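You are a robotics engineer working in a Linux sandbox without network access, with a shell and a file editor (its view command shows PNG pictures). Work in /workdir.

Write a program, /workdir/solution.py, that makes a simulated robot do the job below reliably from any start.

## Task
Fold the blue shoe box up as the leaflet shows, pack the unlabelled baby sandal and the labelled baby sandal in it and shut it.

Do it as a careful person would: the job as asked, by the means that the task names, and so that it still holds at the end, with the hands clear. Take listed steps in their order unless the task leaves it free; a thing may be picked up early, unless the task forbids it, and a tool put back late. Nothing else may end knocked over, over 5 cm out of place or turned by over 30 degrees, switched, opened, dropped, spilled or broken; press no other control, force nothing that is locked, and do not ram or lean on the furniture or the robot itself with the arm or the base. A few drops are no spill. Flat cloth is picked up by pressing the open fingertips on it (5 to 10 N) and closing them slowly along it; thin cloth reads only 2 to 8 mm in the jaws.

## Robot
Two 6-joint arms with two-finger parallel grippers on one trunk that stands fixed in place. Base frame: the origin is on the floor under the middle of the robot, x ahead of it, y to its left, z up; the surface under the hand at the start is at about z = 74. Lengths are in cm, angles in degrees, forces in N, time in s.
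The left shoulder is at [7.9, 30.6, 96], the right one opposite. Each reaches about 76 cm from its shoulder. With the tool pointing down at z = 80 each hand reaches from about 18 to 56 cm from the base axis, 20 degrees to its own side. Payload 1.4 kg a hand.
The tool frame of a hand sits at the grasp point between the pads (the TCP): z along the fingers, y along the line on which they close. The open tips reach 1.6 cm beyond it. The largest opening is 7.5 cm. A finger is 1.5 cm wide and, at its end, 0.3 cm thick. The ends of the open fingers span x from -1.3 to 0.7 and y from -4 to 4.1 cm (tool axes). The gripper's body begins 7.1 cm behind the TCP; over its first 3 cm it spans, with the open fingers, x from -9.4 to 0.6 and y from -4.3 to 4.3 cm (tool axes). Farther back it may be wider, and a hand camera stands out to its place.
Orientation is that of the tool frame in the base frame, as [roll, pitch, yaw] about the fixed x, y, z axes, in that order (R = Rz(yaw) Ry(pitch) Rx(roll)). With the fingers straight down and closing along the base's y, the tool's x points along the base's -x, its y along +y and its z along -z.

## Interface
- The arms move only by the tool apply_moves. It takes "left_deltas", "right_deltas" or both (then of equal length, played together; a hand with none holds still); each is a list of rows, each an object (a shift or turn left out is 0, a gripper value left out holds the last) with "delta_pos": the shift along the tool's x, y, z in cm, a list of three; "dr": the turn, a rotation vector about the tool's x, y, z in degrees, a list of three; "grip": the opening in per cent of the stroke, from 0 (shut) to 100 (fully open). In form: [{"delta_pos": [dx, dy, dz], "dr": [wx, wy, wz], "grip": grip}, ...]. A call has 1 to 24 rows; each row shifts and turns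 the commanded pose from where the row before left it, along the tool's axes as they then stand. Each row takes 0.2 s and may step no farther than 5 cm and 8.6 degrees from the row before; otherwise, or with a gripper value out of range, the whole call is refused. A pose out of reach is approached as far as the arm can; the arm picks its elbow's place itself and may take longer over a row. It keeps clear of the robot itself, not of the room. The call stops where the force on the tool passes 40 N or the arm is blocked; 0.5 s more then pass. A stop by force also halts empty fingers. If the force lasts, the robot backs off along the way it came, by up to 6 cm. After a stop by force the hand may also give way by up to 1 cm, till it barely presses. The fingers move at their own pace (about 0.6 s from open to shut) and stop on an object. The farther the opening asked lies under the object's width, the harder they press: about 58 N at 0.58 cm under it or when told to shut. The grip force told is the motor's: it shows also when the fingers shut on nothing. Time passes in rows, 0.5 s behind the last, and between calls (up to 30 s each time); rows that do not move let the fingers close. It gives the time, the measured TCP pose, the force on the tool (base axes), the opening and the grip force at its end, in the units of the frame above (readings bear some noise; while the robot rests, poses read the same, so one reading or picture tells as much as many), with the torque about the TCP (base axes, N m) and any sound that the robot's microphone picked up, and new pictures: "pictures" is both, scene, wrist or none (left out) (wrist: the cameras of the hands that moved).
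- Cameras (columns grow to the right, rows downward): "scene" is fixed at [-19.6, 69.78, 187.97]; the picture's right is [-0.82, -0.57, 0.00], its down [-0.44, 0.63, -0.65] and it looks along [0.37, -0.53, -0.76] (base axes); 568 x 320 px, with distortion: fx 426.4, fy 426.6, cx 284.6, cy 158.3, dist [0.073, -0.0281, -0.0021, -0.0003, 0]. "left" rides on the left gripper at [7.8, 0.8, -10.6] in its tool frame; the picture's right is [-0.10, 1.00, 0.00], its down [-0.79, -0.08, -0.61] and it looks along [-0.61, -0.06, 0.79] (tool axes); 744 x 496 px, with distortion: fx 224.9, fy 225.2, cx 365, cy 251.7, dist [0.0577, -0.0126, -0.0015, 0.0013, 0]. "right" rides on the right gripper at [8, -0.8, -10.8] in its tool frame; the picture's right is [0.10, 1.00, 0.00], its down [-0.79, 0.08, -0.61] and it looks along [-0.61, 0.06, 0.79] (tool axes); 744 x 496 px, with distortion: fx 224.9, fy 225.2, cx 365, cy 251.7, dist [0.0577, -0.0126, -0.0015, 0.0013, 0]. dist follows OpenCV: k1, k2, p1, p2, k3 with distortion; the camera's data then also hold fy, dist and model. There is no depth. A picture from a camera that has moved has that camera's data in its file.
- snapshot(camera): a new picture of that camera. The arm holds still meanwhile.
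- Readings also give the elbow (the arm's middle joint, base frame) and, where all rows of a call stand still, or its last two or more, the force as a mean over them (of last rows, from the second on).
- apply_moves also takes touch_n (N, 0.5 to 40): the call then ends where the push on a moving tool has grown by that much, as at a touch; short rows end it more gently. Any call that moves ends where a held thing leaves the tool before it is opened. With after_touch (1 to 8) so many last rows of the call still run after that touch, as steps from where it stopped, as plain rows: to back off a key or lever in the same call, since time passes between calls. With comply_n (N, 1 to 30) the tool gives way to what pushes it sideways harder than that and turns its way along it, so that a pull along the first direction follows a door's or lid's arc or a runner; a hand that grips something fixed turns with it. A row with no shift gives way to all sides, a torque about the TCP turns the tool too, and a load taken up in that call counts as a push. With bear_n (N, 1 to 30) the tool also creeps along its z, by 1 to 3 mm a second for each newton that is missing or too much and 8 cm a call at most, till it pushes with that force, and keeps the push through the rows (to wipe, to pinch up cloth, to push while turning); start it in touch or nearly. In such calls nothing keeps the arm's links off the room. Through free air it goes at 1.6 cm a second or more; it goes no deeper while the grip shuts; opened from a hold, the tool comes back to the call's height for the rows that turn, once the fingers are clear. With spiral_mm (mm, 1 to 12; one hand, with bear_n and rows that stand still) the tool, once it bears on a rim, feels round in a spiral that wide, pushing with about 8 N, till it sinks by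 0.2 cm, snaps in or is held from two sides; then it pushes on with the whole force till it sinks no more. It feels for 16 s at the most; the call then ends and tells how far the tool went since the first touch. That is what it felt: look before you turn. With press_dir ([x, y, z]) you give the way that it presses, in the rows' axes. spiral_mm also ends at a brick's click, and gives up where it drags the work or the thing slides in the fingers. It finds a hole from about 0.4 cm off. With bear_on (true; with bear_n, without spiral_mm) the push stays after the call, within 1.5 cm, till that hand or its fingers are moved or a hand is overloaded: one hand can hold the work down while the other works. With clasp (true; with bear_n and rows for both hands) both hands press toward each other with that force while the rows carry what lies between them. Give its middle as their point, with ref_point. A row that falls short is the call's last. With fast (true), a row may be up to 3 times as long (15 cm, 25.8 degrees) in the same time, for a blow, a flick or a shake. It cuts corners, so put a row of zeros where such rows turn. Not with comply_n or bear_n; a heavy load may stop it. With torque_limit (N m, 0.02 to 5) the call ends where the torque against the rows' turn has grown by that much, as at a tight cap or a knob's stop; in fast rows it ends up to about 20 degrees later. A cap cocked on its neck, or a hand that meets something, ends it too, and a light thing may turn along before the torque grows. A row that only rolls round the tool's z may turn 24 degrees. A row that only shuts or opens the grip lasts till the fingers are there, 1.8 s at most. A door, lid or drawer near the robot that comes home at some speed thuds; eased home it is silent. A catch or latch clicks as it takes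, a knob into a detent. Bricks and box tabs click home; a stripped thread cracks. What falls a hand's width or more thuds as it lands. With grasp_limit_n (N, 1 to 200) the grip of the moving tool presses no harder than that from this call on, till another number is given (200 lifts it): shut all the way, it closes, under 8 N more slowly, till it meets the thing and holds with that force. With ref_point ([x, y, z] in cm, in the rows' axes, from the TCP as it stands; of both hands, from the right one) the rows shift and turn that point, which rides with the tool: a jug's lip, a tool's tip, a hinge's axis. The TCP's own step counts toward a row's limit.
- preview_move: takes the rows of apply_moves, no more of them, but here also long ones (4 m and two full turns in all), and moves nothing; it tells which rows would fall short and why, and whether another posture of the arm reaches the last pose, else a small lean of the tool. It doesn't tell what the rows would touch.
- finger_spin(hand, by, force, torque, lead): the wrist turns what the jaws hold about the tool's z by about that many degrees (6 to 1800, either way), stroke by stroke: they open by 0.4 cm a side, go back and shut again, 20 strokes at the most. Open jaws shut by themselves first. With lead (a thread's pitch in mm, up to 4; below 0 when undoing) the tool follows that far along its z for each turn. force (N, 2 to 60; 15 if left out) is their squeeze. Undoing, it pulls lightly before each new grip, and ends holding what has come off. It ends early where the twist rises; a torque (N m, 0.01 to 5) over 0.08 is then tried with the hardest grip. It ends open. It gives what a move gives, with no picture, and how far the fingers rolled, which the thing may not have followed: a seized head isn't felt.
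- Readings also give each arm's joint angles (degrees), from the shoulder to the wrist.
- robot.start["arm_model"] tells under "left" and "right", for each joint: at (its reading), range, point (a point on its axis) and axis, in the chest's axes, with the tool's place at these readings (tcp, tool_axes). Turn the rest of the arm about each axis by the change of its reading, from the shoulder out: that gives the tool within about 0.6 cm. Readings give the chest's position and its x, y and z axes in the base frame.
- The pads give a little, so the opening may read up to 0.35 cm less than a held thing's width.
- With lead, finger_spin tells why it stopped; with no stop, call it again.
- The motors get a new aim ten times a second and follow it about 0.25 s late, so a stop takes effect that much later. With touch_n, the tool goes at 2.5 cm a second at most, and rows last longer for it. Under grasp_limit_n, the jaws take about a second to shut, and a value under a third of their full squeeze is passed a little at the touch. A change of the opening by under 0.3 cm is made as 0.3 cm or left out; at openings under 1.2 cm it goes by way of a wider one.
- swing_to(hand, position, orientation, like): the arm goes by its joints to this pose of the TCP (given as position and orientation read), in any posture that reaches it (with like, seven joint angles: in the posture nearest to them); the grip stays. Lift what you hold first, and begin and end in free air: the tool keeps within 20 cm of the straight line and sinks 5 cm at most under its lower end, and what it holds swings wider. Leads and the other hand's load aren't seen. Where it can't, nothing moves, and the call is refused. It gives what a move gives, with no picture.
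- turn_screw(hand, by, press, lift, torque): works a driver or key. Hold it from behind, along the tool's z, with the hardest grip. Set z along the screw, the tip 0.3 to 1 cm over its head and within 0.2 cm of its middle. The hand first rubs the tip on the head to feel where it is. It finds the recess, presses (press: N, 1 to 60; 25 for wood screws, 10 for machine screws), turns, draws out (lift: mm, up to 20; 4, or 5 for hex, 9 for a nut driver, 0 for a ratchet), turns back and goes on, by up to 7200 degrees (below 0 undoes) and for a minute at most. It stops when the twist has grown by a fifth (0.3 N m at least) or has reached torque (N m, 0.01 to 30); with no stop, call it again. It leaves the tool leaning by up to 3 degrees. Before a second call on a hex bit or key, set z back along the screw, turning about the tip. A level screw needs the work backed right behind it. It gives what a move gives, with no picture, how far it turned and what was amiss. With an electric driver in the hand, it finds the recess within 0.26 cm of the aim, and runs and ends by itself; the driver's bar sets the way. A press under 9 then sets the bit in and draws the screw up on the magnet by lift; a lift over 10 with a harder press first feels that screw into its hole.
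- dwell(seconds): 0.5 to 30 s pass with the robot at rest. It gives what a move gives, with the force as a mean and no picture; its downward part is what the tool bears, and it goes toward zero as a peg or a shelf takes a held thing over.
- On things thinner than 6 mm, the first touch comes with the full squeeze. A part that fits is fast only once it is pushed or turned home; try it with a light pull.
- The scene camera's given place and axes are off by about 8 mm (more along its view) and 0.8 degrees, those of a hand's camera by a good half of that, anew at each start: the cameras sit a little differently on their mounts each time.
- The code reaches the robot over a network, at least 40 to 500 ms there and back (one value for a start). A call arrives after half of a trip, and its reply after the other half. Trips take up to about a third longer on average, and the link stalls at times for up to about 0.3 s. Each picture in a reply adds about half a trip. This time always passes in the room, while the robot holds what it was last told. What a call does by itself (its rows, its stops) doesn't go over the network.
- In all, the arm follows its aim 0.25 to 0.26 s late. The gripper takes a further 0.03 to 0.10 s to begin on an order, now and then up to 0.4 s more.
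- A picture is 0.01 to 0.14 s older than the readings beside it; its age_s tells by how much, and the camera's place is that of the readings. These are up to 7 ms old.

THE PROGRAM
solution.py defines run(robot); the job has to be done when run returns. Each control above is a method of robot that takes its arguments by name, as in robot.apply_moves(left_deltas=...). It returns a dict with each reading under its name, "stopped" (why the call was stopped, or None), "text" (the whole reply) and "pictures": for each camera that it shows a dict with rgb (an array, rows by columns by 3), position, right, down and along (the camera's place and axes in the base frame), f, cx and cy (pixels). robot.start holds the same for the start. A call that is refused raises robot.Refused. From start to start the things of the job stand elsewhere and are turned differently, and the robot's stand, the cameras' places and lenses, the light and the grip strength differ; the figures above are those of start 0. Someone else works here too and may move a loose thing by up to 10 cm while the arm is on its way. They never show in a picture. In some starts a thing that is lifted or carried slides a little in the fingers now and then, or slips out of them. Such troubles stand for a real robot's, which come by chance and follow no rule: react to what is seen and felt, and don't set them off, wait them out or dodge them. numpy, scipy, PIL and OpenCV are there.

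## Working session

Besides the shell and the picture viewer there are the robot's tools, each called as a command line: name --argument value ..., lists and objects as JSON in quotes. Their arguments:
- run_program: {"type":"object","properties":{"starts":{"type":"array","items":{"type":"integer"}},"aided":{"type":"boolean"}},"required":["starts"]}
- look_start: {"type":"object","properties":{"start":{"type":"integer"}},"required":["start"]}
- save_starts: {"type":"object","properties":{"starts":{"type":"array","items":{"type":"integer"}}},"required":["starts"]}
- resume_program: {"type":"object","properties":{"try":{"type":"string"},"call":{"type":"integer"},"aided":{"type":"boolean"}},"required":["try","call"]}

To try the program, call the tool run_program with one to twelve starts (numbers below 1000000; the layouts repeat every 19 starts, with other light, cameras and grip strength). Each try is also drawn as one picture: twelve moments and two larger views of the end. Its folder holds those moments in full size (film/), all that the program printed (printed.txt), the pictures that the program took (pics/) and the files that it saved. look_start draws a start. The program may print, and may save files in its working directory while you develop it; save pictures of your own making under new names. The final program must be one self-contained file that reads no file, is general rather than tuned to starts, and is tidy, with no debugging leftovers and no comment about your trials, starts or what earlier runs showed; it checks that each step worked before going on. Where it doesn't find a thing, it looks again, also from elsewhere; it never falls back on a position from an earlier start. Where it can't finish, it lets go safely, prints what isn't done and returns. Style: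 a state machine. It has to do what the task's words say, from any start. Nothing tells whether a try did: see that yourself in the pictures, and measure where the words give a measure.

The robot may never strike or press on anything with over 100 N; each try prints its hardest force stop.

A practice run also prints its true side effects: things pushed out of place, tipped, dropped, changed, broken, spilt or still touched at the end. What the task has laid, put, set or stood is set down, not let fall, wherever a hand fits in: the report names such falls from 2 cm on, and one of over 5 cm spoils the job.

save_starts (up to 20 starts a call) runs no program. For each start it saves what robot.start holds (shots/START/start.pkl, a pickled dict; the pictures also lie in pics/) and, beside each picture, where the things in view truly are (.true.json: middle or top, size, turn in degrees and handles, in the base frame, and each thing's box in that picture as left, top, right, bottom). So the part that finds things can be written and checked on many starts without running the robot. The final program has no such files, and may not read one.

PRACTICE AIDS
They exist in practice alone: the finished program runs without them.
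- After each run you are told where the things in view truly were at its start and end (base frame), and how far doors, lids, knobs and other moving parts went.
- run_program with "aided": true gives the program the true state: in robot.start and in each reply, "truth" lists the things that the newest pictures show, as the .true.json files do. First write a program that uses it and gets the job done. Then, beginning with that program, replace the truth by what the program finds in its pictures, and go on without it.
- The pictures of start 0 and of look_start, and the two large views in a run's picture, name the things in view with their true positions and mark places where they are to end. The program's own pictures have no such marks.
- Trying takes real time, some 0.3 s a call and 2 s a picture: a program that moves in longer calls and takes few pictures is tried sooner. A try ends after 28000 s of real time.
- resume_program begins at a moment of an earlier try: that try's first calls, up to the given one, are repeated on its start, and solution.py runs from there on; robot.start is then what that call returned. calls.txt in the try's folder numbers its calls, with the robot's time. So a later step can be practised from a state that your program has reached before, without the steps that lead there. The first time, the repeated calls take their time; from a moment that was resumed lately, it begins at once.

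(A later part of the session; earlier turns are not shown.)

```bash
cd /workdir && cat s/f_hands.py s/z_dev.py
```

```text
# ---------------------------------------------------------------- where the hands work

HOME = {hand: vec(30, 40 * side, 92) for hand, side in SIDE.items()}
BEHIND_LID = vec(30, 34, 100)
WORK_PLACE, INLAND_PLACE, PACK_PLACE = vec(39.5, -12.5, 0), vec(43.5, -12.5, 0), vec(39, -9, -30)
LOOKOUTS = (('right', vec(37, -8, 96), 20), ('right', vec(44, -24, 96), 50),
            ('left', vec(42, 12, 98), -50), ('right', vec(30, -24, 98), 0))


class Hold(NamedTuple):
    """Where the shut left fingers press the card on the table, in the box frame."""
    x: float
    y: float
    heading: float
    tilt: float = 0
    lean: float = 0


class Stroke(NamedTuple):
    """The right fingers swing an edge up about a hinge, in the box frame."""
    hinge: tuple
    edge: tuple
    heading: float
    tilt: float = 0

    @property
    def length(self):
        return np.linalg.norm(vec(*self.edge) - self.hinge)

    @property
    def out(self):
        return vec(*(vec(*self.edge) - self.hinge), 0) / self.length

    def pad(self, opening):
        """The end of the finger that is farther from the hinge, in tool axes."""
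        return TIP + vec(0.6, self.out @ rot_z(self.heading)[:, 1] * opening / 2, 0)

    def axes(self, lean):
        """Tool axes with the top leaning this far toward the hinge."""
        return from_rotvec(np.cross(self.out, UP) * lean) @ facing(self.heading, self.tilt)


class Pinch(NamedTuple):
    """Where the jaws take a panel, and which way the fingers point, on the flat blank.

    With face 1 the tool's y points up from the blank, with face -1 down.
    """
    hand: str
    panel: str
    x: float
    y: float
    way: float
    face: int
    opening: float = 5

    @property
    def axes(self):
        y, z = UP * self.face, rot_z(self.way)[:, 0]
        return np.column_stack([np.cross(y, z), y, z])


FAR_HOLD = Hold(12.3, 6.5, 70)
NEAR_PRY = Stroke((8.6, -4), (-15.3, -4), 90, 4)
NEAR_HOLD = Hold(-10.8, 4, -100, 18, 10)
FAR_SIDE = Pinch('right', 'far side', 12.6, -4, 160, 1)
RAISING = {'far side': (Hold(-3, 7, 30, 0, -20), Stroke((8.6, -4), (15.3, -4), 90, 15)),
           'near side': (Hold(1.5, 6.5, -30, 25, -21), Stroke((-8.6, -4), (-15.3, -4), 90, 15))}
EAR_HOLD = Hold(0, 35, 10)
EARS = (Pinch('right', 'near front ear', -12.9, -12.5, 0, 1),
        Pinch('right', 'far front ear', 12.9, -12.5, 180, 1),
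        Pinch('right', 'far back ear', 12.9, 12.5, 190, -1),
        Pinch('right', 'near back ear', -12.9, 12.5, 0, -1))
FRONT_HOLD = Hold(-0.5, 4.5, -10, 20, -14)
FRONT_PRY = Stroke((-1, -9.05), (-1, -22.8), -90)
FRONT = Pinch('right', 'front wall', 0, -12.4, 90, 1)
WINGS = (Pinch('left', 'far wing', 12.2, 28.8, -105, -1, 6.5),
         Pinch('left', 'near wing', -12.2, 28.8, -75, 1, 6.5))
FLAP = Pinch('left', 'flap', -2.5, 36.1, -60, -1, 7.5)
FRONT_STATES = [dict(zip(('front wall', 'wall top', 'inner wall'), angles)) for angles in (
    (0, 0, 0), (0, 14, 0), (25, 15, 0), (50, 20, 5), (50, 28, 30), (50, 28, 57), (55, 50, 55),
    (90, 90, 90))]


def scan(name, angles):
    return [{name: angle} for angle in angles]


def landing(p, R, force):
    """Stops that come down gently on p and then press on it."""
    return ([(p + z * UP, R) for z in (6, 3.8, 2.4, 1.6, 1, 0.5, 0)]
            + [(p, R, -push * UP) for push in (2, 4, 7, 11, 16) if push < force]
            + [(p, R, -force * UP)])


def backed(hand, p, R, *distances):
    """Stops at these distances behind a pose of the fingertips."""
    places = [p - R[:, 2] * distance for distance in distances]
    return [(place, within_reach(hand, place, R, margin=3)) for place in places]


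def raised(hand, p, R, *heights):
    """Stops at these heights above a pose of the fingertips."""
    return [(p + z * UP, within_reach(hand, p + z * UP, R)) for z in heights]


def upright(hand, p, heading, tilt=0):
    """A stop with the tool as upright as the reach allows."""
    return p, within_reach(hand, p, facing(heading, tilt))


# ---------------------------------------------------------------- looking and moving about

class Workplace:
    """What is known of the arms and the box, and the moves that all steps share."""

    def __init__(self, robot):
        self.arms = Arms(robot)
        self.calibration = Calibration(self.arms)
        self.box = Box(*WORK_PLACE, self.calibration.table)
        self.held = None  # the pose of the left fingers while they press the blank down
        self.tray = None  # where the right hand has the tray while it grips the front wall
        self.taken = None  # the hand that carries a sandal, and where that lay

    def view(self, hand):
        rgb, _ = self.arms.picture(hand)
        return View(rgb, self.calibration.camera(hand, self.arms.joints(hand)))

    def fit(self, view, angles, place=None, loose=()):
        """Fits the box to a view, from its known place or from another."""
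        box = self.box if place is None else Box(*place, self.level(0))
        camera = view.camera.within(box.origin, box.axes)
        swing = np.r_[np.radians(np.cross(UP, camera.p)), UP] * 4
        spread = vec(1.5, 1.5, 0.3, 0.5, 0.5, 0.1) if self.calibration.views else vec(3, 3, 3, 5, 5, 1)
        slack = {name: 8 if name in loose else 3 for name in HINGES if angles[name] or name in loose}
        return Fit(view, camera, angles, np.diag(spread ** 2) + np.outer(swing, swing), slack,
                   NEAR_REACHES if place is None else FAR_REACHES)

    def adopt(self, hand, view, fit):
        """Places the box so that it lies to the fingertips as the fit says."""
        box, tip, turn = self.box, self.arms.at(hand), fit.camera.R @ view.camera.R.T
        box.yaw = bearing(turn[0])
        box.origin[:2] = (tip - box.axes @ (fit.camera.p + turn @ (tip - view.camera.p)))[:2]
        box.angles['back wall'] = fit.angles['back wall'] * bool(box.angles['back wall'])

    def look(self, hand, *scans):
        """Updates the box's place from a new picture; each scan lists guesses at hinge angles."""
        view, angles = self.view(hand), dict(self.box.angles)
        fit = self.fit(view, angles)
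        for guesses in scans:
            fit = max((self.fit(view, {**angles, **guess}, loose=guess) for guess in guesses),
                      key=score_of)
            angles.update({name: fit.angles[name] for name in guesses[0]})
        self.seen(hand, fit, angles, scans)
        if fit.good:
            self.box.angles = angles
            self.adopt(hand, view, fit)
        require(fit.good or (not scans and (self.held or self.tray is not None)),
                'the box is not where it was')
        return view

    def locate(self, yaws):
        """Searches the table for the box, from one lookout after another."""
        views, box = [View(*self.arms.picture('scene'))], self.box
        guesses = range(14, 91, 9) if box.angles['back wall'] else [0]
        for hand, p, heading in LOOKOUTS:
            self.arms.travel(hand, *upright(hand, p, heading, 12), height=self.clearance(), grip=7.5,
                             rest=2)
            views.append(self.view(hand))
            places = best_places(views, box.angles, self.level(0), np.arange(22, 66, 2),
                                 np.arange(-36, 20, 2), yaws)
            turned = [entry for entry in places if abs(wrap(entry[1][2] - places[0][1][2])) > 90]
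            fit = max((self.fit(views[-1], {**box.angles, 'back wall': guess}, place)
                       for _, place in places[:3] + turned[:3] for guess in guesses), key=score_of)
            self.seen(hand, fit, fit.angles, places[:2] + turned[:1])
            if fit.good:
                self.adopt(hand, views[-1], fit)
            self.go_home(hand)
            if fit.good:
                return
        raise Trouble('the box is nowhere to be seen')

    def survey(self):
        """Calibrates both arms on the flat blank."""
        arms, calibration, box = self.arms, self.calibration, self.box
        calibration.places.append(box.place)
        for hand in SIDE:
            for along, height, tilt, roll in ((8, 19, 5, 0), (8, 12, 20, 60), (0, 10, 10, -60),
                                              (16, 10, 0, 10)):
                p = box.at(0, along, height)
                away = rot_z(outward(hand, p))[:, 0]
                R = facing(outward(hand, p), tilt) @ rot_z(-roll)
                p = p + 7 * away
                while p[0] > 54 or joint_margin(inverse(hand, p - R @ TIP, R)) < 7:
                    p = p - away
                arms.travel(hand, p, R, grip=7.5, rest=2)
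                calibration.add_view(hand, arms.joints(hand), arms.picture(hand)[0])
            self.go_home(hand)
        require(calibration.solve(), 'the views of the blank do not agree')
        arms.offset = {hand: calibration.errors[hand][:6] for hand in SIDE}
        self.box = Box(*calibration.places[-1], calibration.table)

    def level(self, height):
        return self.box.origin[2] + height

    def clearance(self):
        """The height at which fingertips pass over the box."""
        return self.level(max(self.box.top() + 3.5, 10))

    def go_home(self, hand):
        height = self.clearance() if hand == 'left' else 0
        self.arms.travel(hand, HOME[hand], DOWN, height=max(height, self.level(14)))

    def pose(self, hand, p, heading, tilt=0, lean=0):
        """Tool axes with a heading in the box frame, tilted further where the reach needs it."""
        return within_reach(hand, p, facing(self.box.yaw + heading, tilt, lean))

    def hover(self, hand, x, y, z, heading, tilt=0, lean=0, grip=7.5):
        p = self.box.at(x, y, z)
        self.arms.travel(hand, p, self.pose(hand, p, heading, tilt, lean),
                         height=min(self.clearance(), p[2]), grip=grip, rest=2)

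    def overview(self, *scans):
        self.hover('right', 3, -1, 16, 10, 5)
        self.look('right', *scans)

    def withdraw(self, hand):
        """Opens the jaws a little and draws the hand back along its fingers."""
        arms = self.arms
        arms.follow(hand, backed(hand, arms.at(hand), arms.axes(hand), 0, 0, 0, 3, 6, 8),
                    grip=arms.width[hand] + 3, grasp_limit_n=200)

# ---------------------------------------------------------------- development only
import pickle, base64, sys, traceback, zlib
np.set_printoptions(precision=1, suppress=True, linewidth=170)
_LOG = open('log.txt', 'w')
def log(*a):
    _LOG.write(' '.join(str(x) for x in a) + '\n'); _LOG.flush()
def fmt(v): return '(' + ' '.join('%.1f' % x for x in v) + ')'
def short(k): return ''.join(w[0] for w in k.split()).upper() if k not in ('far wing', 'flap') else {'far wing': 'FWi', 'flap': 'FL'}[k]
def fang(A): return ' '.join('%s=%.0f' % (short(k), v) for k, v in A.items() if abs(v) > 1.9)
class Halt(Exception): pass
class Spy:
    def __init__(s, robot):
        s.r = robot; s.start = robot.start; s.Refused = robot.Refused; s.things = {}; s.n = 0; s.time = 0; s.absorb(robot.start)
    def absorb(s, r):
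        s.last = r; s.time = r.get('time', s.time)
        for t in r.get('truth', []): s.things[t['name']] = t
        if r.get('stopped') or any('reach' in k for k in r): log('!! STOP', r['time'], r['stopped'], [str(r[k])[-160:] for k in r if 'reach' in k], where())
        for k in r if 'time' in r else ():
            if not k.startswith(('left_', 'right_', 'chest', 'left joints', 'right joints')) and k not in ('time', 'stopped', 'text', 'pictures', 'truth', 'arm_model'): log('!! KEY', r.get('time'), k, str(r[k])[:110], where(1))
        return r
    def __getattr__(s, name):
        def call(**k):
            s.n += 1
            return s.absorb(getattr(s.r, name)(**k))
        return call
def where(n=3):
    f = sys._getframe(); o = []
    while f:
        if isinstance(f.f_locals.get('self'), Job) and f.f_code.co_name != 'work': o.append(f.f_code.co_name + ':' + str(f.f_lineno))
        f = f.f_back
    return '<'.join(o[:n])
def plain(x):
    if isinstance(x, Camera): return ('CAM', x.__dict__)
    if type(x) in (list, tuple): return type(x)(plain(v) for v in x)
    if type(x) is dict: return {k: plain(v) for k, v in x.items()}
    return x
def rich(x):
    if type(x) is tuple and len(x) == 2 and type(x[0]) is str and x[0] == 'CAM': return Camera(**x[1])
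    if type(x) in (list, tuple): return type(x)(rich(v) for v in x)
    if type(x) is dict: return {k: rich(v) for k, v in x.items()}
    return x
class Dev(Job):
    limit, until, troubles, k, c, count, state = 3, None, 0, 0, 0, 0, None
    def true_angles(s):
        A = {}
        for n, t in s.arms.robot.things.items():
            if 'now' in t and 'shoe box' in n:
                n = n.replace('blue shoe box ', '').replace('lid ', '')
                a, b = ('far', 'near') if s.arms.mirrored else ('near', 'far')
                A[n.replace('left', a).replace('right', b)] = t['now']
        return A
    def true_box(s):
        b = s.arms.robot.things.get('blue shoe box')
        if b is None: return None
        x, y, z = b['centre']
        return vec(x, -y, wrap(180 - b['yaw']), b['tilt']) if s.arms.mirrored else vec(x, y, b['yaw'], b['tilt'])
    def true_sandals(s):
        m = -1 if s.arms.mirrored else 1
        return ' '.join(n[0].upper() + fmt([t['centre'][0], m * t['centre'][1], t['centre'][2] - 74, wrap(m * (t['yaw'] + 90), 180), t.get('tilt', 0)]) for n, t in s.arms.robot.things.items() if n.endswith('baby sandal'))
    def note(s, tag, hand=None, point=TIP, every=1, sandals=False):
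        s.count += 1
        if s.count % every: return
        a = s.arms; t = s.true_box(); o = ['##', tag, a.robot.time]
        if hand:
            p, R = a.true_pose(hand, a.sent[hand])
            o += [hand[0], fmt(a.at(hand, point) - 74 * UP if sandals else s.box.local(a.at(hand, point))), 'lag', fmt(s.box.axes.T @ (p + R @ point - a.at(hand, point))), 'w', a.width[hand]]
        log(*o, '' if t is None else fmt(t), s.true_sandals() if sandals else fang(s.true_angles()))
        if tag.startswith('TROUBLE'):
            log('   at', ' < '.join('%s:%d' % (f.name, f.lineno) for f in traceback.extract_tb(sys.exc_info()[2])[::-1][:5]))
            if not DRY: s.arms.picture('scene')
            s.troubles += 1
            if s.troubles >= s.limit: raise Halt()
    def view(s, hand):
        v = Job.view(s, hand)
        if not DRY:
            s.k += 1
            pickle.dump(dict(hand=hand, rgb=v.rgb, cam=v.camera.__dict__, box=dict(s.box.__dict__), true=s.true_box(), angles=s.true_angles(), things=s.arms.robot.things, mirrored=s.arms.mirrored,
                             pose={h: (s.arms.at(h, 0 * TIP), s.arms.axes(h), s.arms.width[h]) for h in SIDE}, time=s.arms.robot.time, where=where()), open('view%03d.pkl' % s.k, 'wb'))
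        return v
    def seen(s, hand, fit, angles, scans):
        t, T = s.true_box(), s.true_angles(); s.pending = ['look', s.k, hand[0], s.arms.robot.time, '%d/%d e%.1f' % (getattr(fit, 'count', 0), getattr(fit, 'wrong', 0), getattr(fit, 'error', 9)), '' if fit.good else 'BAD']
        s.pending += [fang({k: v for k, v in angles.items() if any(k in g[0] for g in scans)})] if type(scans) is tuple else [] if scans is None else [' '.join('%.2f%s' % (a, fmt(b)) for a, b in scans)]
        s.pending += ['| dA', fang({k: angles[k] - T[k] for k in T if abs(angles[k] - T[k]) > 4})] if T else []
        if not fit.good: log(*s.pending, '' if t is None else fmt(t)); s.pending = None
    def adopt(s, hand, view, fit):
        Job.adopt(s, hand, view, fit); t = s.true_box()
        log(*s.pending, 'box', fmt(s.box.place), '' if t is None else 'err ' + fmt(s.box.place - t[:3]))
    def survey(s):
        try: Job.survey(s)
        finally:
            c = s.calibration; t = s.true_box()
            log('calib', len(c.views), getattr(c, 'residuals', None), '%.2f' % c.table, fmt(s.box.place), '' if t is None else 'err ' + fmt(s.box.place - t[:3]))
    def save(s, name, lost=False):
        if isinstance(name, State):
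            s.state = name.name; name = name.name.lower()
            if s.until == s.state: s.until = None; s.save(name); raise Halt()
        s.c += 1; name = '%s%d' % (name, s.c)
        log('CHECKPOINT', name, s.arms.robot.time, 'lost' * lost)
        c = dict(s.calibration.__dict__); c['brightest'] = {h: b.copy() for h, b in (c['brightest'] or {}).items()}
        for b in c['brightest'].values(): b[:190] = 0; b[340:] = 0; b[:, :230] = 0; b[:, 520:] = 0
        if len(c['places']) > 1 and s.state != 'LAY_OUT': c['brightest'] = {}
        rest = {k: v for k, v in s.__dict__.items() if k in ('held', 'tray', 'taken', 'state', 'c') or k not in ('arms', 'calibration', 'box', 'pending', 'k', 'count', 'troubles', 'limit', 'until')}
        pickle.dump(dict(arms={k: v for k, v in s.arms.__dict__.items() if k not in ('robot', 'reply', 'read', 'width')}, cal=plain(c), box=s.box.__dict__, rest=rest, things=s.arms.robot.things, time=s.arms.robot.time, lost=lost), open(name + '.ck', 'wb'))
    def load(s, robot, d):
        s.arms = Arms(robot); s.arms.__dict__.update(d['arms']); s.arms.take(robot.start); s.__dict__.update(d['rest'])
        robot.things = {**d['things'], **robot.things}; robot.time = d['time']
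        s.calibration = Calibration.__new__(Calibration); s.calibration.__dict__.update(rich(d['cal']))
        s.box = Box(0, 0, 0, 74); s.box.__dict__.update(d['box'])
DRY = None
def run(robot):
    robot = Spy(robot)
    if STATE: j = Dev.__new__(Dev); j.load(robot, pickle.loads(zlib.decompress(base64.b64decode(STATE))))
    else: j = Dev(robot); j.state = 'SEARCH'
    globals()['JOB'] = j
    try: main(j); log('END', robot.time, robot.n, 'calls', j.troubles, 'troubles', fang(j.true_angles()))
    except Halt: log('HALT', robot.time, fang(j.true_angles()))
    except Exception:
        log('!! EXC', traceback.format_exc()[-700:])
        if DRY: raise
```

```bash
cd /workdir && cat s/c_model.py s/d_fit.py
```

```text
# ---------------------------------------------------------------- cameras

class Camera:
    def __init__(self, p, R, lens, size):
        self.p, self.R, self.lens, self.size = p, R, lens, size

    @classmethod
    def of(cls, shot):
        lens = vec(shot['f'], shot['fy'], shot['cx'], shot['cy'], *shot['dist'])
        R = np.column_stack([shot['right'], shot['down'], shot['along']])
        return cls(vec(*shot['position']), R, lens, shot['rgb'].shape[1::-1])

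    def mirrored(self):
        lens = self.lens.copy()
        lens[2], lens[7] = self.size[0] - 1 - lens[2], -lens[7]
        return Camera(FLIP @ self.p, FLIP @ self.R * vec(-1, 1, 1), lens, self.size)

    def moved(self, change):
        return Camera(self.p + change[:3], from_rotvec(change[3:6]) @ self.R, self.lens, self.size)

    def on(self, p, R):
        """This camera, carried by a frame with the pose p, R."""
        return Camera(p + R @ self.p, R @ self.R, self.lens, self.size)

    def within(self, p, R):
        """This camera, expressed in a frame with the pose p, R."""
        return self.on(-R.T @ p, R.T)

    def project(self, points):
        fx, fy, cx, cy, k1, k2, p1, p2, k3 = self.lens
        local = (points - self.p) @ self.R
        x, y = np.moveaxis(local[..., :2] / np.maximum(local[..., 2:], 1e-3), -1, 0)
        r2 = np.minimum(x * x + y * y, 4.5)
        gain = 1 + r2 * (k1 + r2 * (k2 + r2 * k3))
        return np.stack([(x * gain + 2 * p1 * x * y + p2 * (r2 + 2 * x * x)) * fx + cx,
                         (y * gain + 2 * p2 * x * y + p1 * (r2 + 2 * y * y)) * fy + cy], -1)

    def rays(self, pixels):
        fx, fy, cx, cy = self.lens[:4]
        matrix = np.array([[fx, 0, cx], [0, fy, cy], [0, 0, 1]])
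        flat = cv2.undistortPointsIter(np.asarray(pixels, float).reshape(-1, 1, 2), matrix,
                                       self.lens[4:], None, None, (3, 30, 1e-7)).reshape(-1, 2)
        return np.column_stack([flat, np.ones(len(flat))]) @ self.R.T


# ---------------------------------------------------------------- the box

CARD = 0.17


def both_halves(*corners):
    return list(corners) + [(-x, y) for x, y in corners[::-1]]


def make_panels():
    """Name: (parent, outward direction, corners) on the flat blank; the hinge is at corner 0.

    The base's hinge is the edge on which the tray tips forward.
    """
    panels = {
        'base': (None, (0, 1), both_halves((8.62, -9.05), (8.62, 9.06))),
        'front wall': ('base', (0, -1), both_halves((8.6, -9.05), (8.6, -15.7))),
        'wall top': ('front wall', (0, -1), both_halves((8.35, -15.7), (8.35, -16.3))),
        'inner wall': ('wall top', (0, -1), both_halves((8.35, -16.3), (8.0, -22.8))),
        'back wall': ('base', (0, 1), both_halves((8.6, 9.06), (8.6, 15.72))),
        'lid': ('back wall', (0, 1), both_halves((8.23, 15.72), (8.23, 32.98))),
        'flap': ('lid', (0, 1), both_halves((7.9, 32.98), (6.7, 38.9)))}
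    side = [(8.62, -8.73), (15.3, -8.73), (15.3, 8.73), (8.62, 8.73)]
    ear = [(8.9, 8.76), (15.2, 8.76), (15.2, 12.95), (14.35, 14.76), (8.9, 14.76)]
    wing = [(8.23, 16.15), (9.4, 16.45), (10.6, 17.3), (11.8, 18.6), (13.0, 20.4), (14.2, 22.7),
            (14.2, 30.2), (8.23, 32.6)]
    for name, sx in (('near', -1), ('far', 1)):
        panels[name + ' side'] = ('base', (sx, 0), [(sx * x, y) for x, y in side])
        panels[name + ' wing'] = ('lid', (sx, 0), [(sx * x, y) for x, y in wing])
        for end, sy in (('front', -1), ('back', 1)):
            panels['%s %s ear' % (name, end)] = (name + ' side', (0, sy),
                                                 [(sx * x, sy * y) for x, y in ear])
    return panels


class Panel:
    def __init__(self, parent, out, corners):
        self.parent = parent
        self.corners = np.column_stack([corners, np.zeros(len(corners))])
        self.hinge = self.corners[0]
        self.axis = np.cross(vec(*out, 0), UP)
        sides = np.roll(self.corners, -1, 0) - self.corners
        lengths = np.linalg.norm(sides, axis=1)
        normals = np.cross(sides / lengths[:, None], UP)
        self.normals = normals * np.sign(normals[0] @ (self.hinge - self.corners.mean(0)))
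        self.limits = (self.normals * self.corners).sum(1)
        marks = [(corner + side * part, normal)
                 for corner, side, normal, length in zip(self.corners, sides, self.normals, lengths)
                 if length > 1.1 for part in sweep(0.4, length - 0.4, 0.6) / length]
        self.rim, self.rim_normals = map(np.array, zip(*marks))
        spots = np.mgrid[-15:16:2, -22:39:2, 0:1].reshape(3, -1).T
        self.spots = spots[self.covers(spots)]

    def covers(self, points):
        return (points @ self.normals.T <= self.limits).all(1)

    def distances(self, frame, origin, rays):
        """How many ray lengths from the origin each ray meets this panel, if at all."""
        p, R = frame
        origin, rays = R.T @ (origin - p), rays @ R
        far = -origin[2] / (rays[:, 2] + 1e-12)
        return np.where(self.covers(origin + rays * far[:, None]) & (far > 0), far, np.inf)


PANELS = {name: Panel(*spec) for name, spec in make_panels().items()}
HINGES = list(PANELS)
ON_TABLE = UP * CARD / 2, np.eye(3)


def cut_rim(name):
    """Which points of a panel's rim lie on a cut edge, not on a crease."""
    panel = PANELS[name]
    joined = [other for key, other in PANELS.items() if key == panel.parent or other.parent == name]
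    return ~np.any([other.covers(panel.rim + 0.1 * panel.rim_normals) for other in joined], 0)


CUT_RIMS = {name: cut_rim(name) for name in PANELS}


def panel_frames(angles):
    """The pose of each panel in the box frame."""
    frames = {}
    for name, panel in PANELS.items():
        p, R = frames.get(panel.parent, ON_TABLE)
        turn = from_rotvec(panel.axis * angles[name])
        frames[name] = p + R @ (panel.hinge - turn @ panel.hinge), R @ turn
    return frames


def carries(hinge, name):
    return name is not None and (name == hinge or carries(hinge, PANELS[name].parent))


def card_spots(angles):
    """Points spread over all the card, in the box frame."""
    return np.vstack([p + PANELS[name].spots @ R.T for name, (p, R) in panel_frames(angles).items()])


class Box:
    """Where the box stands and how far each hinge is folded."""

    def __init__(self, x, y, yaw, table):
        self.origin, self.yaw = vec(x, y, table), yaw
        self.angles = dict.fromkeys(HINGES, 0.0)

    @property
    def axes(self):
        return rot_z(self.yaw)

    def at(self, *place):
        return self.origin + self.axes @ np.ravel(place)

    @property
    def place(self):
        return np.r_[self.origin[:2], self.yaw]

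    def put(self, place):
        *self.origin[:2], self.yaw = place

    def local(self, points):
        return (points - self.origin) @ self.axes

    def top(self):
        return card_spots(self.angles)[:, 2].max()

    def on_panel(self, name, x, y, angles=None, flat=None):
        """Where a point of the blank is, and the axes of its panel, while one panel lies flat."""
        frames = panel_frames({**self.angles, **(angles or {})})
        (p, R), (p0, R0) = frames[name], frames.get(flat, ON_TABLE)
        return self.at(R0.T @ (p + R @ vec(x, y, 0) - p0) + UP * CARD / 2), self.axes @ R0.T @ R

# ---------------------------------------------------------------- seeing the box

class View:
    """A picture with its camera and what its colours show."""

    def __init__(self, rgb, camera):
        self.rgb, self.camera = rgb, camera
        red, green, blue = np.moveaxis(rgb.astype(np.float32), 2, 0)
        self.plain = blue - red
        self.ratio = self.plain / (blue + red + 12)
        self.green = (green > 1.04 * red + 2) & (green > 1.3 * blue + 3)
        self.lime = self.green & (green > 1.8 * blue + 8)
        self.table = (self.plain < -14 - 0.05 * (blue + red)) & ~self.green
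        self.filled = cv2.morphologyEx(cv2.GaussianBlur(self.ratio, (0, 0), 0.8), cv2.MORPH_CLOSE,
                                       cv2.getStructuringElement(cv2.MORPH_ELLIPSE, (9, 9)))
        self.stripes = cv2.GaussianBlur((self.filled - self.ratio) * (self.filled > 0.2), (0, 0), 1.3)
        rows, columns = np.indices(red.shape)
        gripper = (rows > 215) & (abs(columns - camera.lens[2]) < rows - 140)
        self.ground = np.float32((self.filled < 0.16) & (self.table | ~gripper))
        card = (self.filled > 0.25) & ((green < 0.78 * blue + 3) | (self.ratio < 0.25))
        self.votes = np.select([card, self.green, self.table, red > 90], np.float32([1, 0, -1, -0.4]))

    def at(self, image, points):
        """The image's values where it shows these points, 0 where it does not."""
        values = sample(image.astype(np.float32), self.camera.project(points))
        return np.nan_to_num(values) * ((points - self.camera.p) @ self.camera.R[:, 2] > 3)


def sample(image, pixels):
    pixels = pixels.astype(np.float32)
    return cv2.remap(image, pixels[..., 0], pixels[..., 1], cv2.INTER_LINEAR,
                     borderMode=cv2.BORDER_CONSTANT, borderValue=np.nan)


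def nearest_card(frames, origin, rays):
    return np.min([PANELS[name].distances(frame, origin, rays)
                   for name, frame in frames.items()], 0)


def rim_points(camera, name, frame):
    """A panel's rim, the way across it in the picture and whether a raised cut face shows."""
    (p, R), panel = frame, PANELS[name]
    points, outs = p + panel.rim @ R.T, panel.rim_normals @ R.T
    rays = points - camera.p
    across = np.cross(rays, np.cross(outs, R[:, 2]))
    across *= (np.sign((across * outs).sum(1)) / (np.linalg.norm(across, axis=1) + 1e-9))[:, None]
    faces = (rays * outs).sum(1) < -0.3 * np.linalg.norm(rays, axis=1)
    return points, across, faces & CUT_RIMS[name] & (points[:, 2] > 1), np.full(len(rays), name)


def image_normals(camera, points, across):
    along = camera.project(points + 0.01 * np.cross(across, points - camera.p) / 20)
    pixels = camera.project(points)
    normals = (along - pixels)[:, ::-1] * vec(1, -1)
    normals /= np.linalg.norm(normals, axis=1, keepdims=True) + 1e-12
    sense = np.sign(((camera.project(points + 0.01 * across) - pixels) * normals).sum(1))
    return pixels, normals * sense[:, None]


def visible_edges(camera, frames):
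    """Points on the outline, and on cut edges before other card: which are which, and whose."""
    rims = [rim_points(camera, name, frame) for name, frame in frames.items()]
    points, across, cut, owners = (np.concatenate(part) for part in zip(*rims))
    rays = points - camera.p
    beside = rays + across * 0.02 * np.linalg.norm(rays, axis=1, keepdims=True)
    outline = np.isinf(nearest_card(frames, camera.p, beside))
    cut &= nearest_card(frames, camera.p, rays) > 0.97
    keep = (outline | cut) & (rays @ camera.R[:, 2] > 3)
    points = points + across * (outline * CARD / 2)[:, None]
    return points[keep], across[keep], outline[keep], owners[keep]


def find_edges(view, pixels, normals, outline, reach):
    """How far along each normal the blue ends or a cut edge crosses it, and whether it does."""
    steps, gap = np.arange(-reach - 4, reach + 4.01, 0.5), 6
    scan = pixels[:, None] + steps[:, None] * normals[:, None]
    plain, filled, ground, stripes = (sample(level, scan) for level in
                                      (view.plain, view.filled, view.ground, view.stripes))
    drop = plain[:, gap - 2:-gap - 2] - plain[:, gap + 2:2 - gap]
    drop *= (filled[:, :-2 * gap] > 0.25) & (ground[:, 2 * gap:] > 0.5)
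    strength = np.nan_to_num(np.where(outline[:, None], drop, 80 * stripes[:, gap:-gap]))
    strength *= np.exp(-0.5 * (steps[gap:-gap] / (0.8 * reach)) ** 2)
    best, rows = strength.argmax(1), np.arange(len(drop))
    window = plain[rows[:, None], best[:, None] + np.arange(2 * gap + 1)]
    share = np.clip((window - window[:, -1:]) / (window[:, :1] - window[:, -1:] + 1e-6), 0, 1)
    offsets = steps[best] + 0.5 * np.where(outline, share.sum(1) - 0.5, gap)
    return offsets, (strength[rows, best] > 8) & np.isfinite(offsets)


NEAR_REACHES, FAR_REACHES = (20, 14, 8, 5, 3, 3), (40, 30, 20, 14, 8, 5, 3, 3)


def score_of(fit):
    return fit.score


class Fit:
    """Camera pose and hinge angles that lay the box's edges on a picture.

    The camera is in the box frame; `spread` is the covariance of its shift and turn, and
    `slack` tells how far each hinge may be from its given angle.
    """

    def __init__(self, view, camera, angles, spread, slack, reaches):
        prior = np.diag([0] * 6 + [slack.get(name, 0.3) ** -2 for name in HINGES])
        prior[:6, :6] = np.linalg.inv(spread)
        self.change, self.score, self.good = np.zeros(len(prior)), -np.inf, False
        for reach in (*reaches, None):
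            self.camera = camera.moved(self.change)
            self.angles = {name: angles[name] + more for name, more in zip(HINGES, self.change[6:])}
            if reach:
                self.refine(view, prior, reach)

    def refine(self, view, prior, reach):
        camera, frames = self.camera, panel_frames(self.angles)
        points, across, outline, owners = visible_edges(camera, frames)
        if not len(points):
            return
        pixels, normals = image_normals(camera, points, across)
        offsets, found = find_edges(view, pixels, normals, outline, reach)
        inside, outside = sample(view.votes, pixels + normals * vec(-4, 4)[:, None, None])
        wrong = (~found & np.where(outline, (inside < -0.3) | (outside > 0.5),
                                   inside * outside > 0.5)).sum()
        self.score, self.good = -np.inf, found.sum() > max(40, 2 * wrong)
        self.count, self.wrong = found.sum(), wrong  # dev
        if found.sum() < 10:
            return
        points, pixels, normals = points[found], pixels[found], normals[found]
        offsets, owners = offsets[found], owners[found]
        slope = np.column_stack([((camera.project(points + 1e-3 * e) - pixels) * normals).sum(1)
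                                 for e in np.eye(3)]) / 1e-3
        columns = [-slope, -np.radians(np.cross(points - camera.p, slope))]
        for name in HINGES:
            (p, R), panel = frames[name], PANELS[name]
            motion = np.radians(np.cross(R @ panel.axis, points - p - R @ panel.hinge))
            columns.append((motion * slope).sum(1)
                           * np.isin(owners, [n for n in PANELS if carries(name, n)]))
        jacobian, scale, step = np.column_stack(columns), max(reach / 5, 0.6), 0 * self.change
        for _ in range(4):
            misses = jacobian @ step - offsets
            weights = 1 / (scale ** 2 + misses ** 2)
            self.sureness = jacobian.T @ (jacobian * weights[:, None]) + prior
            step = step - np.linalg.solve(self.sureness, jacobian.T @ (weights * misses)
                                          + prior @ (self.change + step))
        self.change = self.change + step
        squares = np.minimum((jacobian @ step - offsets) ** 2, 4)
        self.error = np.sqrt(squares.mean())  # dev
        self.score = (1 - squares / 4).sum() - wrong - self.change @ prior @ self.change / 2


def best_places(views, angles, table, xs, ys, yaws):
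    """For each yaw, the votes for the best of these places of the box, and that place."""
    spots, results = card_spots(angles), []
    origins = np.stack(np.meshgrid(xs, ys, [table]), -1).reshape(-1, 1, 3)
    for yaw in yaws:
        points = origins + spots @ rot_z(yaw).T
        votes = sum(view.at(view.votes, points) for view in views).mean(1)
        results.append((votes.max(), (*origins[votes.argmax(), 0, :2], yaw)))
    return sorted(results, reverse=True)


# ---------------------------------------------------------------- calibrating the arms

OPEN_TIPS = np.array([[0.7, 3.9, 1.45], [0.7, -3.9, 1.45]])


def find_fingertip(bright, guess):
    """The pixel of a dark fingertip's point near the guess, or None."""
    x0, y0 = int(guess[0]) - 24, int(guess[1]) - 24
    patch = cv2.GaussianBlur(bright[y0:y0 + 48, x0:x0 + 48].astype(np.float32), (0, 0), 0.6)
    patch = cv2.resize(patch, None, fx=4, fy=4, interpolation=cv2.INTER_CUBIC)
    dark = np.percentile(patch[-24:], 12)
    behind = cv2.dilate(cv2.medianBlur(np.clip(patch, 0, 255).astype(np.uint8), 9),
                        np.ones((25, 25)))
    mask = patch < dark + np.maximum(0.5 * (behind - dark), 14)
    count, labels, stats, _ = cv2.connectedComponentsWithStats(mask.astype(np.uint8))
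    rising = [k for k in range(1, count) if stats[k, 1] + stats[k, 3] == 192 and stats[k, 4] > 500]
    if not rising:
        return None
    finger = max(rising, key=lambda k: stats[k, 4])
    top = stats[finger, 1]
    columns = np.nonzero(labels[top + 4:top + 24] == finger)[1]
    if not (8 < top < 160 and 200 < len(columns) < 900):
        return None
    return vec(x0 + (columns.mean() + 0.5) / 4 - 0.5, y0 + top / 4 - 0.5)


class Calibration:
    """Finds joint offsets, camera mounts and the table's height from views of the flat blank."""

    LIKELY = vec(1.2, 3, 3, 3.5, 2, 3.5, 0.45, 0.45, 0.45, 0.45, 0.45, 0.45)
    VIEW_NOISE = np.diag(vec(0.15, 0.15, 0.12, 0.25, 0.25, 0.17) ** 2)

    def __init__(self, arms):
        self.errors = {hand: np.zeros(12) for hand in SIDE}
        self.mounts, self.brightest, self.views, self.places, self.table = {}, {}, [], [], 74.0
        for hand in SIDE:
            rgb, camera = arms.seen(arms.robot.start['pictures'][arms.real(hand)])
            start = arms.reflect(read_pose(arms.robot.start, arms.real(hand)))
            self.mounts[hand], self.brightest[hand] = camera.within(*start), rgb.max(2)

    def camera(self, hand, joints, errors=None):
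        errors = self.errors[hand] if errors is None else errors
        return self.mounts[hand].moved(errors[6:]).on(*forward(hand, joints + errors[:6]))

    def add_view(self, hand, joints, rgb):
        """Takes in a view of the blank at its latest place, made with open jaws."""
        view, flat = View(rgb, self.camera(hand, joints)), dict.fromkeys(HINGES, 0)
        around = self.places[-1][:, None] + np.outer((1, 1, 2), np.arange(-7.5, 8, 1.5))
        guesses = [place for _, place in best_places([view], flat, self.table, *around)[:3]]
        fit = max((Fit(view, view.camera.within(vec(x, y, self.table), rot_z(yaw)), flat,
                       np.diag(vec(3, 3, 3, 8, 8, 8) ** 2), {}, FAR_REACHES)
                   for x, y, yaw in guesses + self.places[-1:]), key=score_of)
        self.brightest[hand] = np.maximum(self.brightest[hand], rgb.max(2))
        if fit.good and fit.score > 60:
            spread = 4 * np.linalg.inv(fit.sureness)[:6, :6] + self.VIEW_NOISE
            self.views.append((hand, joints, len(self.places) - 1, fit.camera,
                               np.linalg.inv(np.linalg.cholesky(spread))))
        return fit  # dev

    def solve(self):
        """Tells whether the latest views agree; those that do not are dropped."""
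        tips = {hand: [find_fingertip(self.brightest[hand], pixel)
                       for pixel in self.mounts[hand].project(OPEN_TIPS)] for hand in SIDE}

        def unpack(values):
            return dict(zip(SIDE, values[:24].reshape(2, 12))), values[24], values[25:].reshape(-1, 3)

        def misses(values):
            errors, table, places = unpack(values)
            parts = [[(table - 74) / 0.3], ((places - self.places) / vec(10, 10, 30)).ravel()]
            for hand in SIDE:
                expected = self.mounts[hand].moved(errors[hand][6:]).project(OPEN_TIPS)
                parts += [errors[hand] / self.LIKELY]
                parts += [(a - b) / 0.4 for a, b in zip(expected, tips[hand]) if b is not None]
            for hand, joints, index, seen, weight in self.views:
                x, y, yaw = places[index]
                camera = self.camera(hand, joints, errors[hand]).within(vec(x, y, table), rot_z(yaw))
                parts.append(weight @ np.r_[camera.p - seen.p, to_rotvec(camera.R @ seen.R.T)])
            return np.concatenate(parts)

        guess = np.r_[self.errors['left'], self.errors['right'], self.table, np.ravel(self.places)]
        best = least_squares(misses, guess, loss='soft_l1', f_scale=2, max_nfev=15)
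        latest = [view[0] for view in self.views if view[2] == len(self.places) - 1]
        self.residuals = np.linalg.norm(best.fun[len(best.fun) - 6 * len(self.views):].reshape(-1, 6), axis=1)  # dev
        if min(map(latest.count, SIDE)) < 2 or abs(best.fun[-6 * len(latest):]).mean() > 1.5:
            del self.views[len(self.views) - len(latest):]
            return False
        self.errors, self.table, places = unpack(best.x)
        self.places = list(places)
        return True
```

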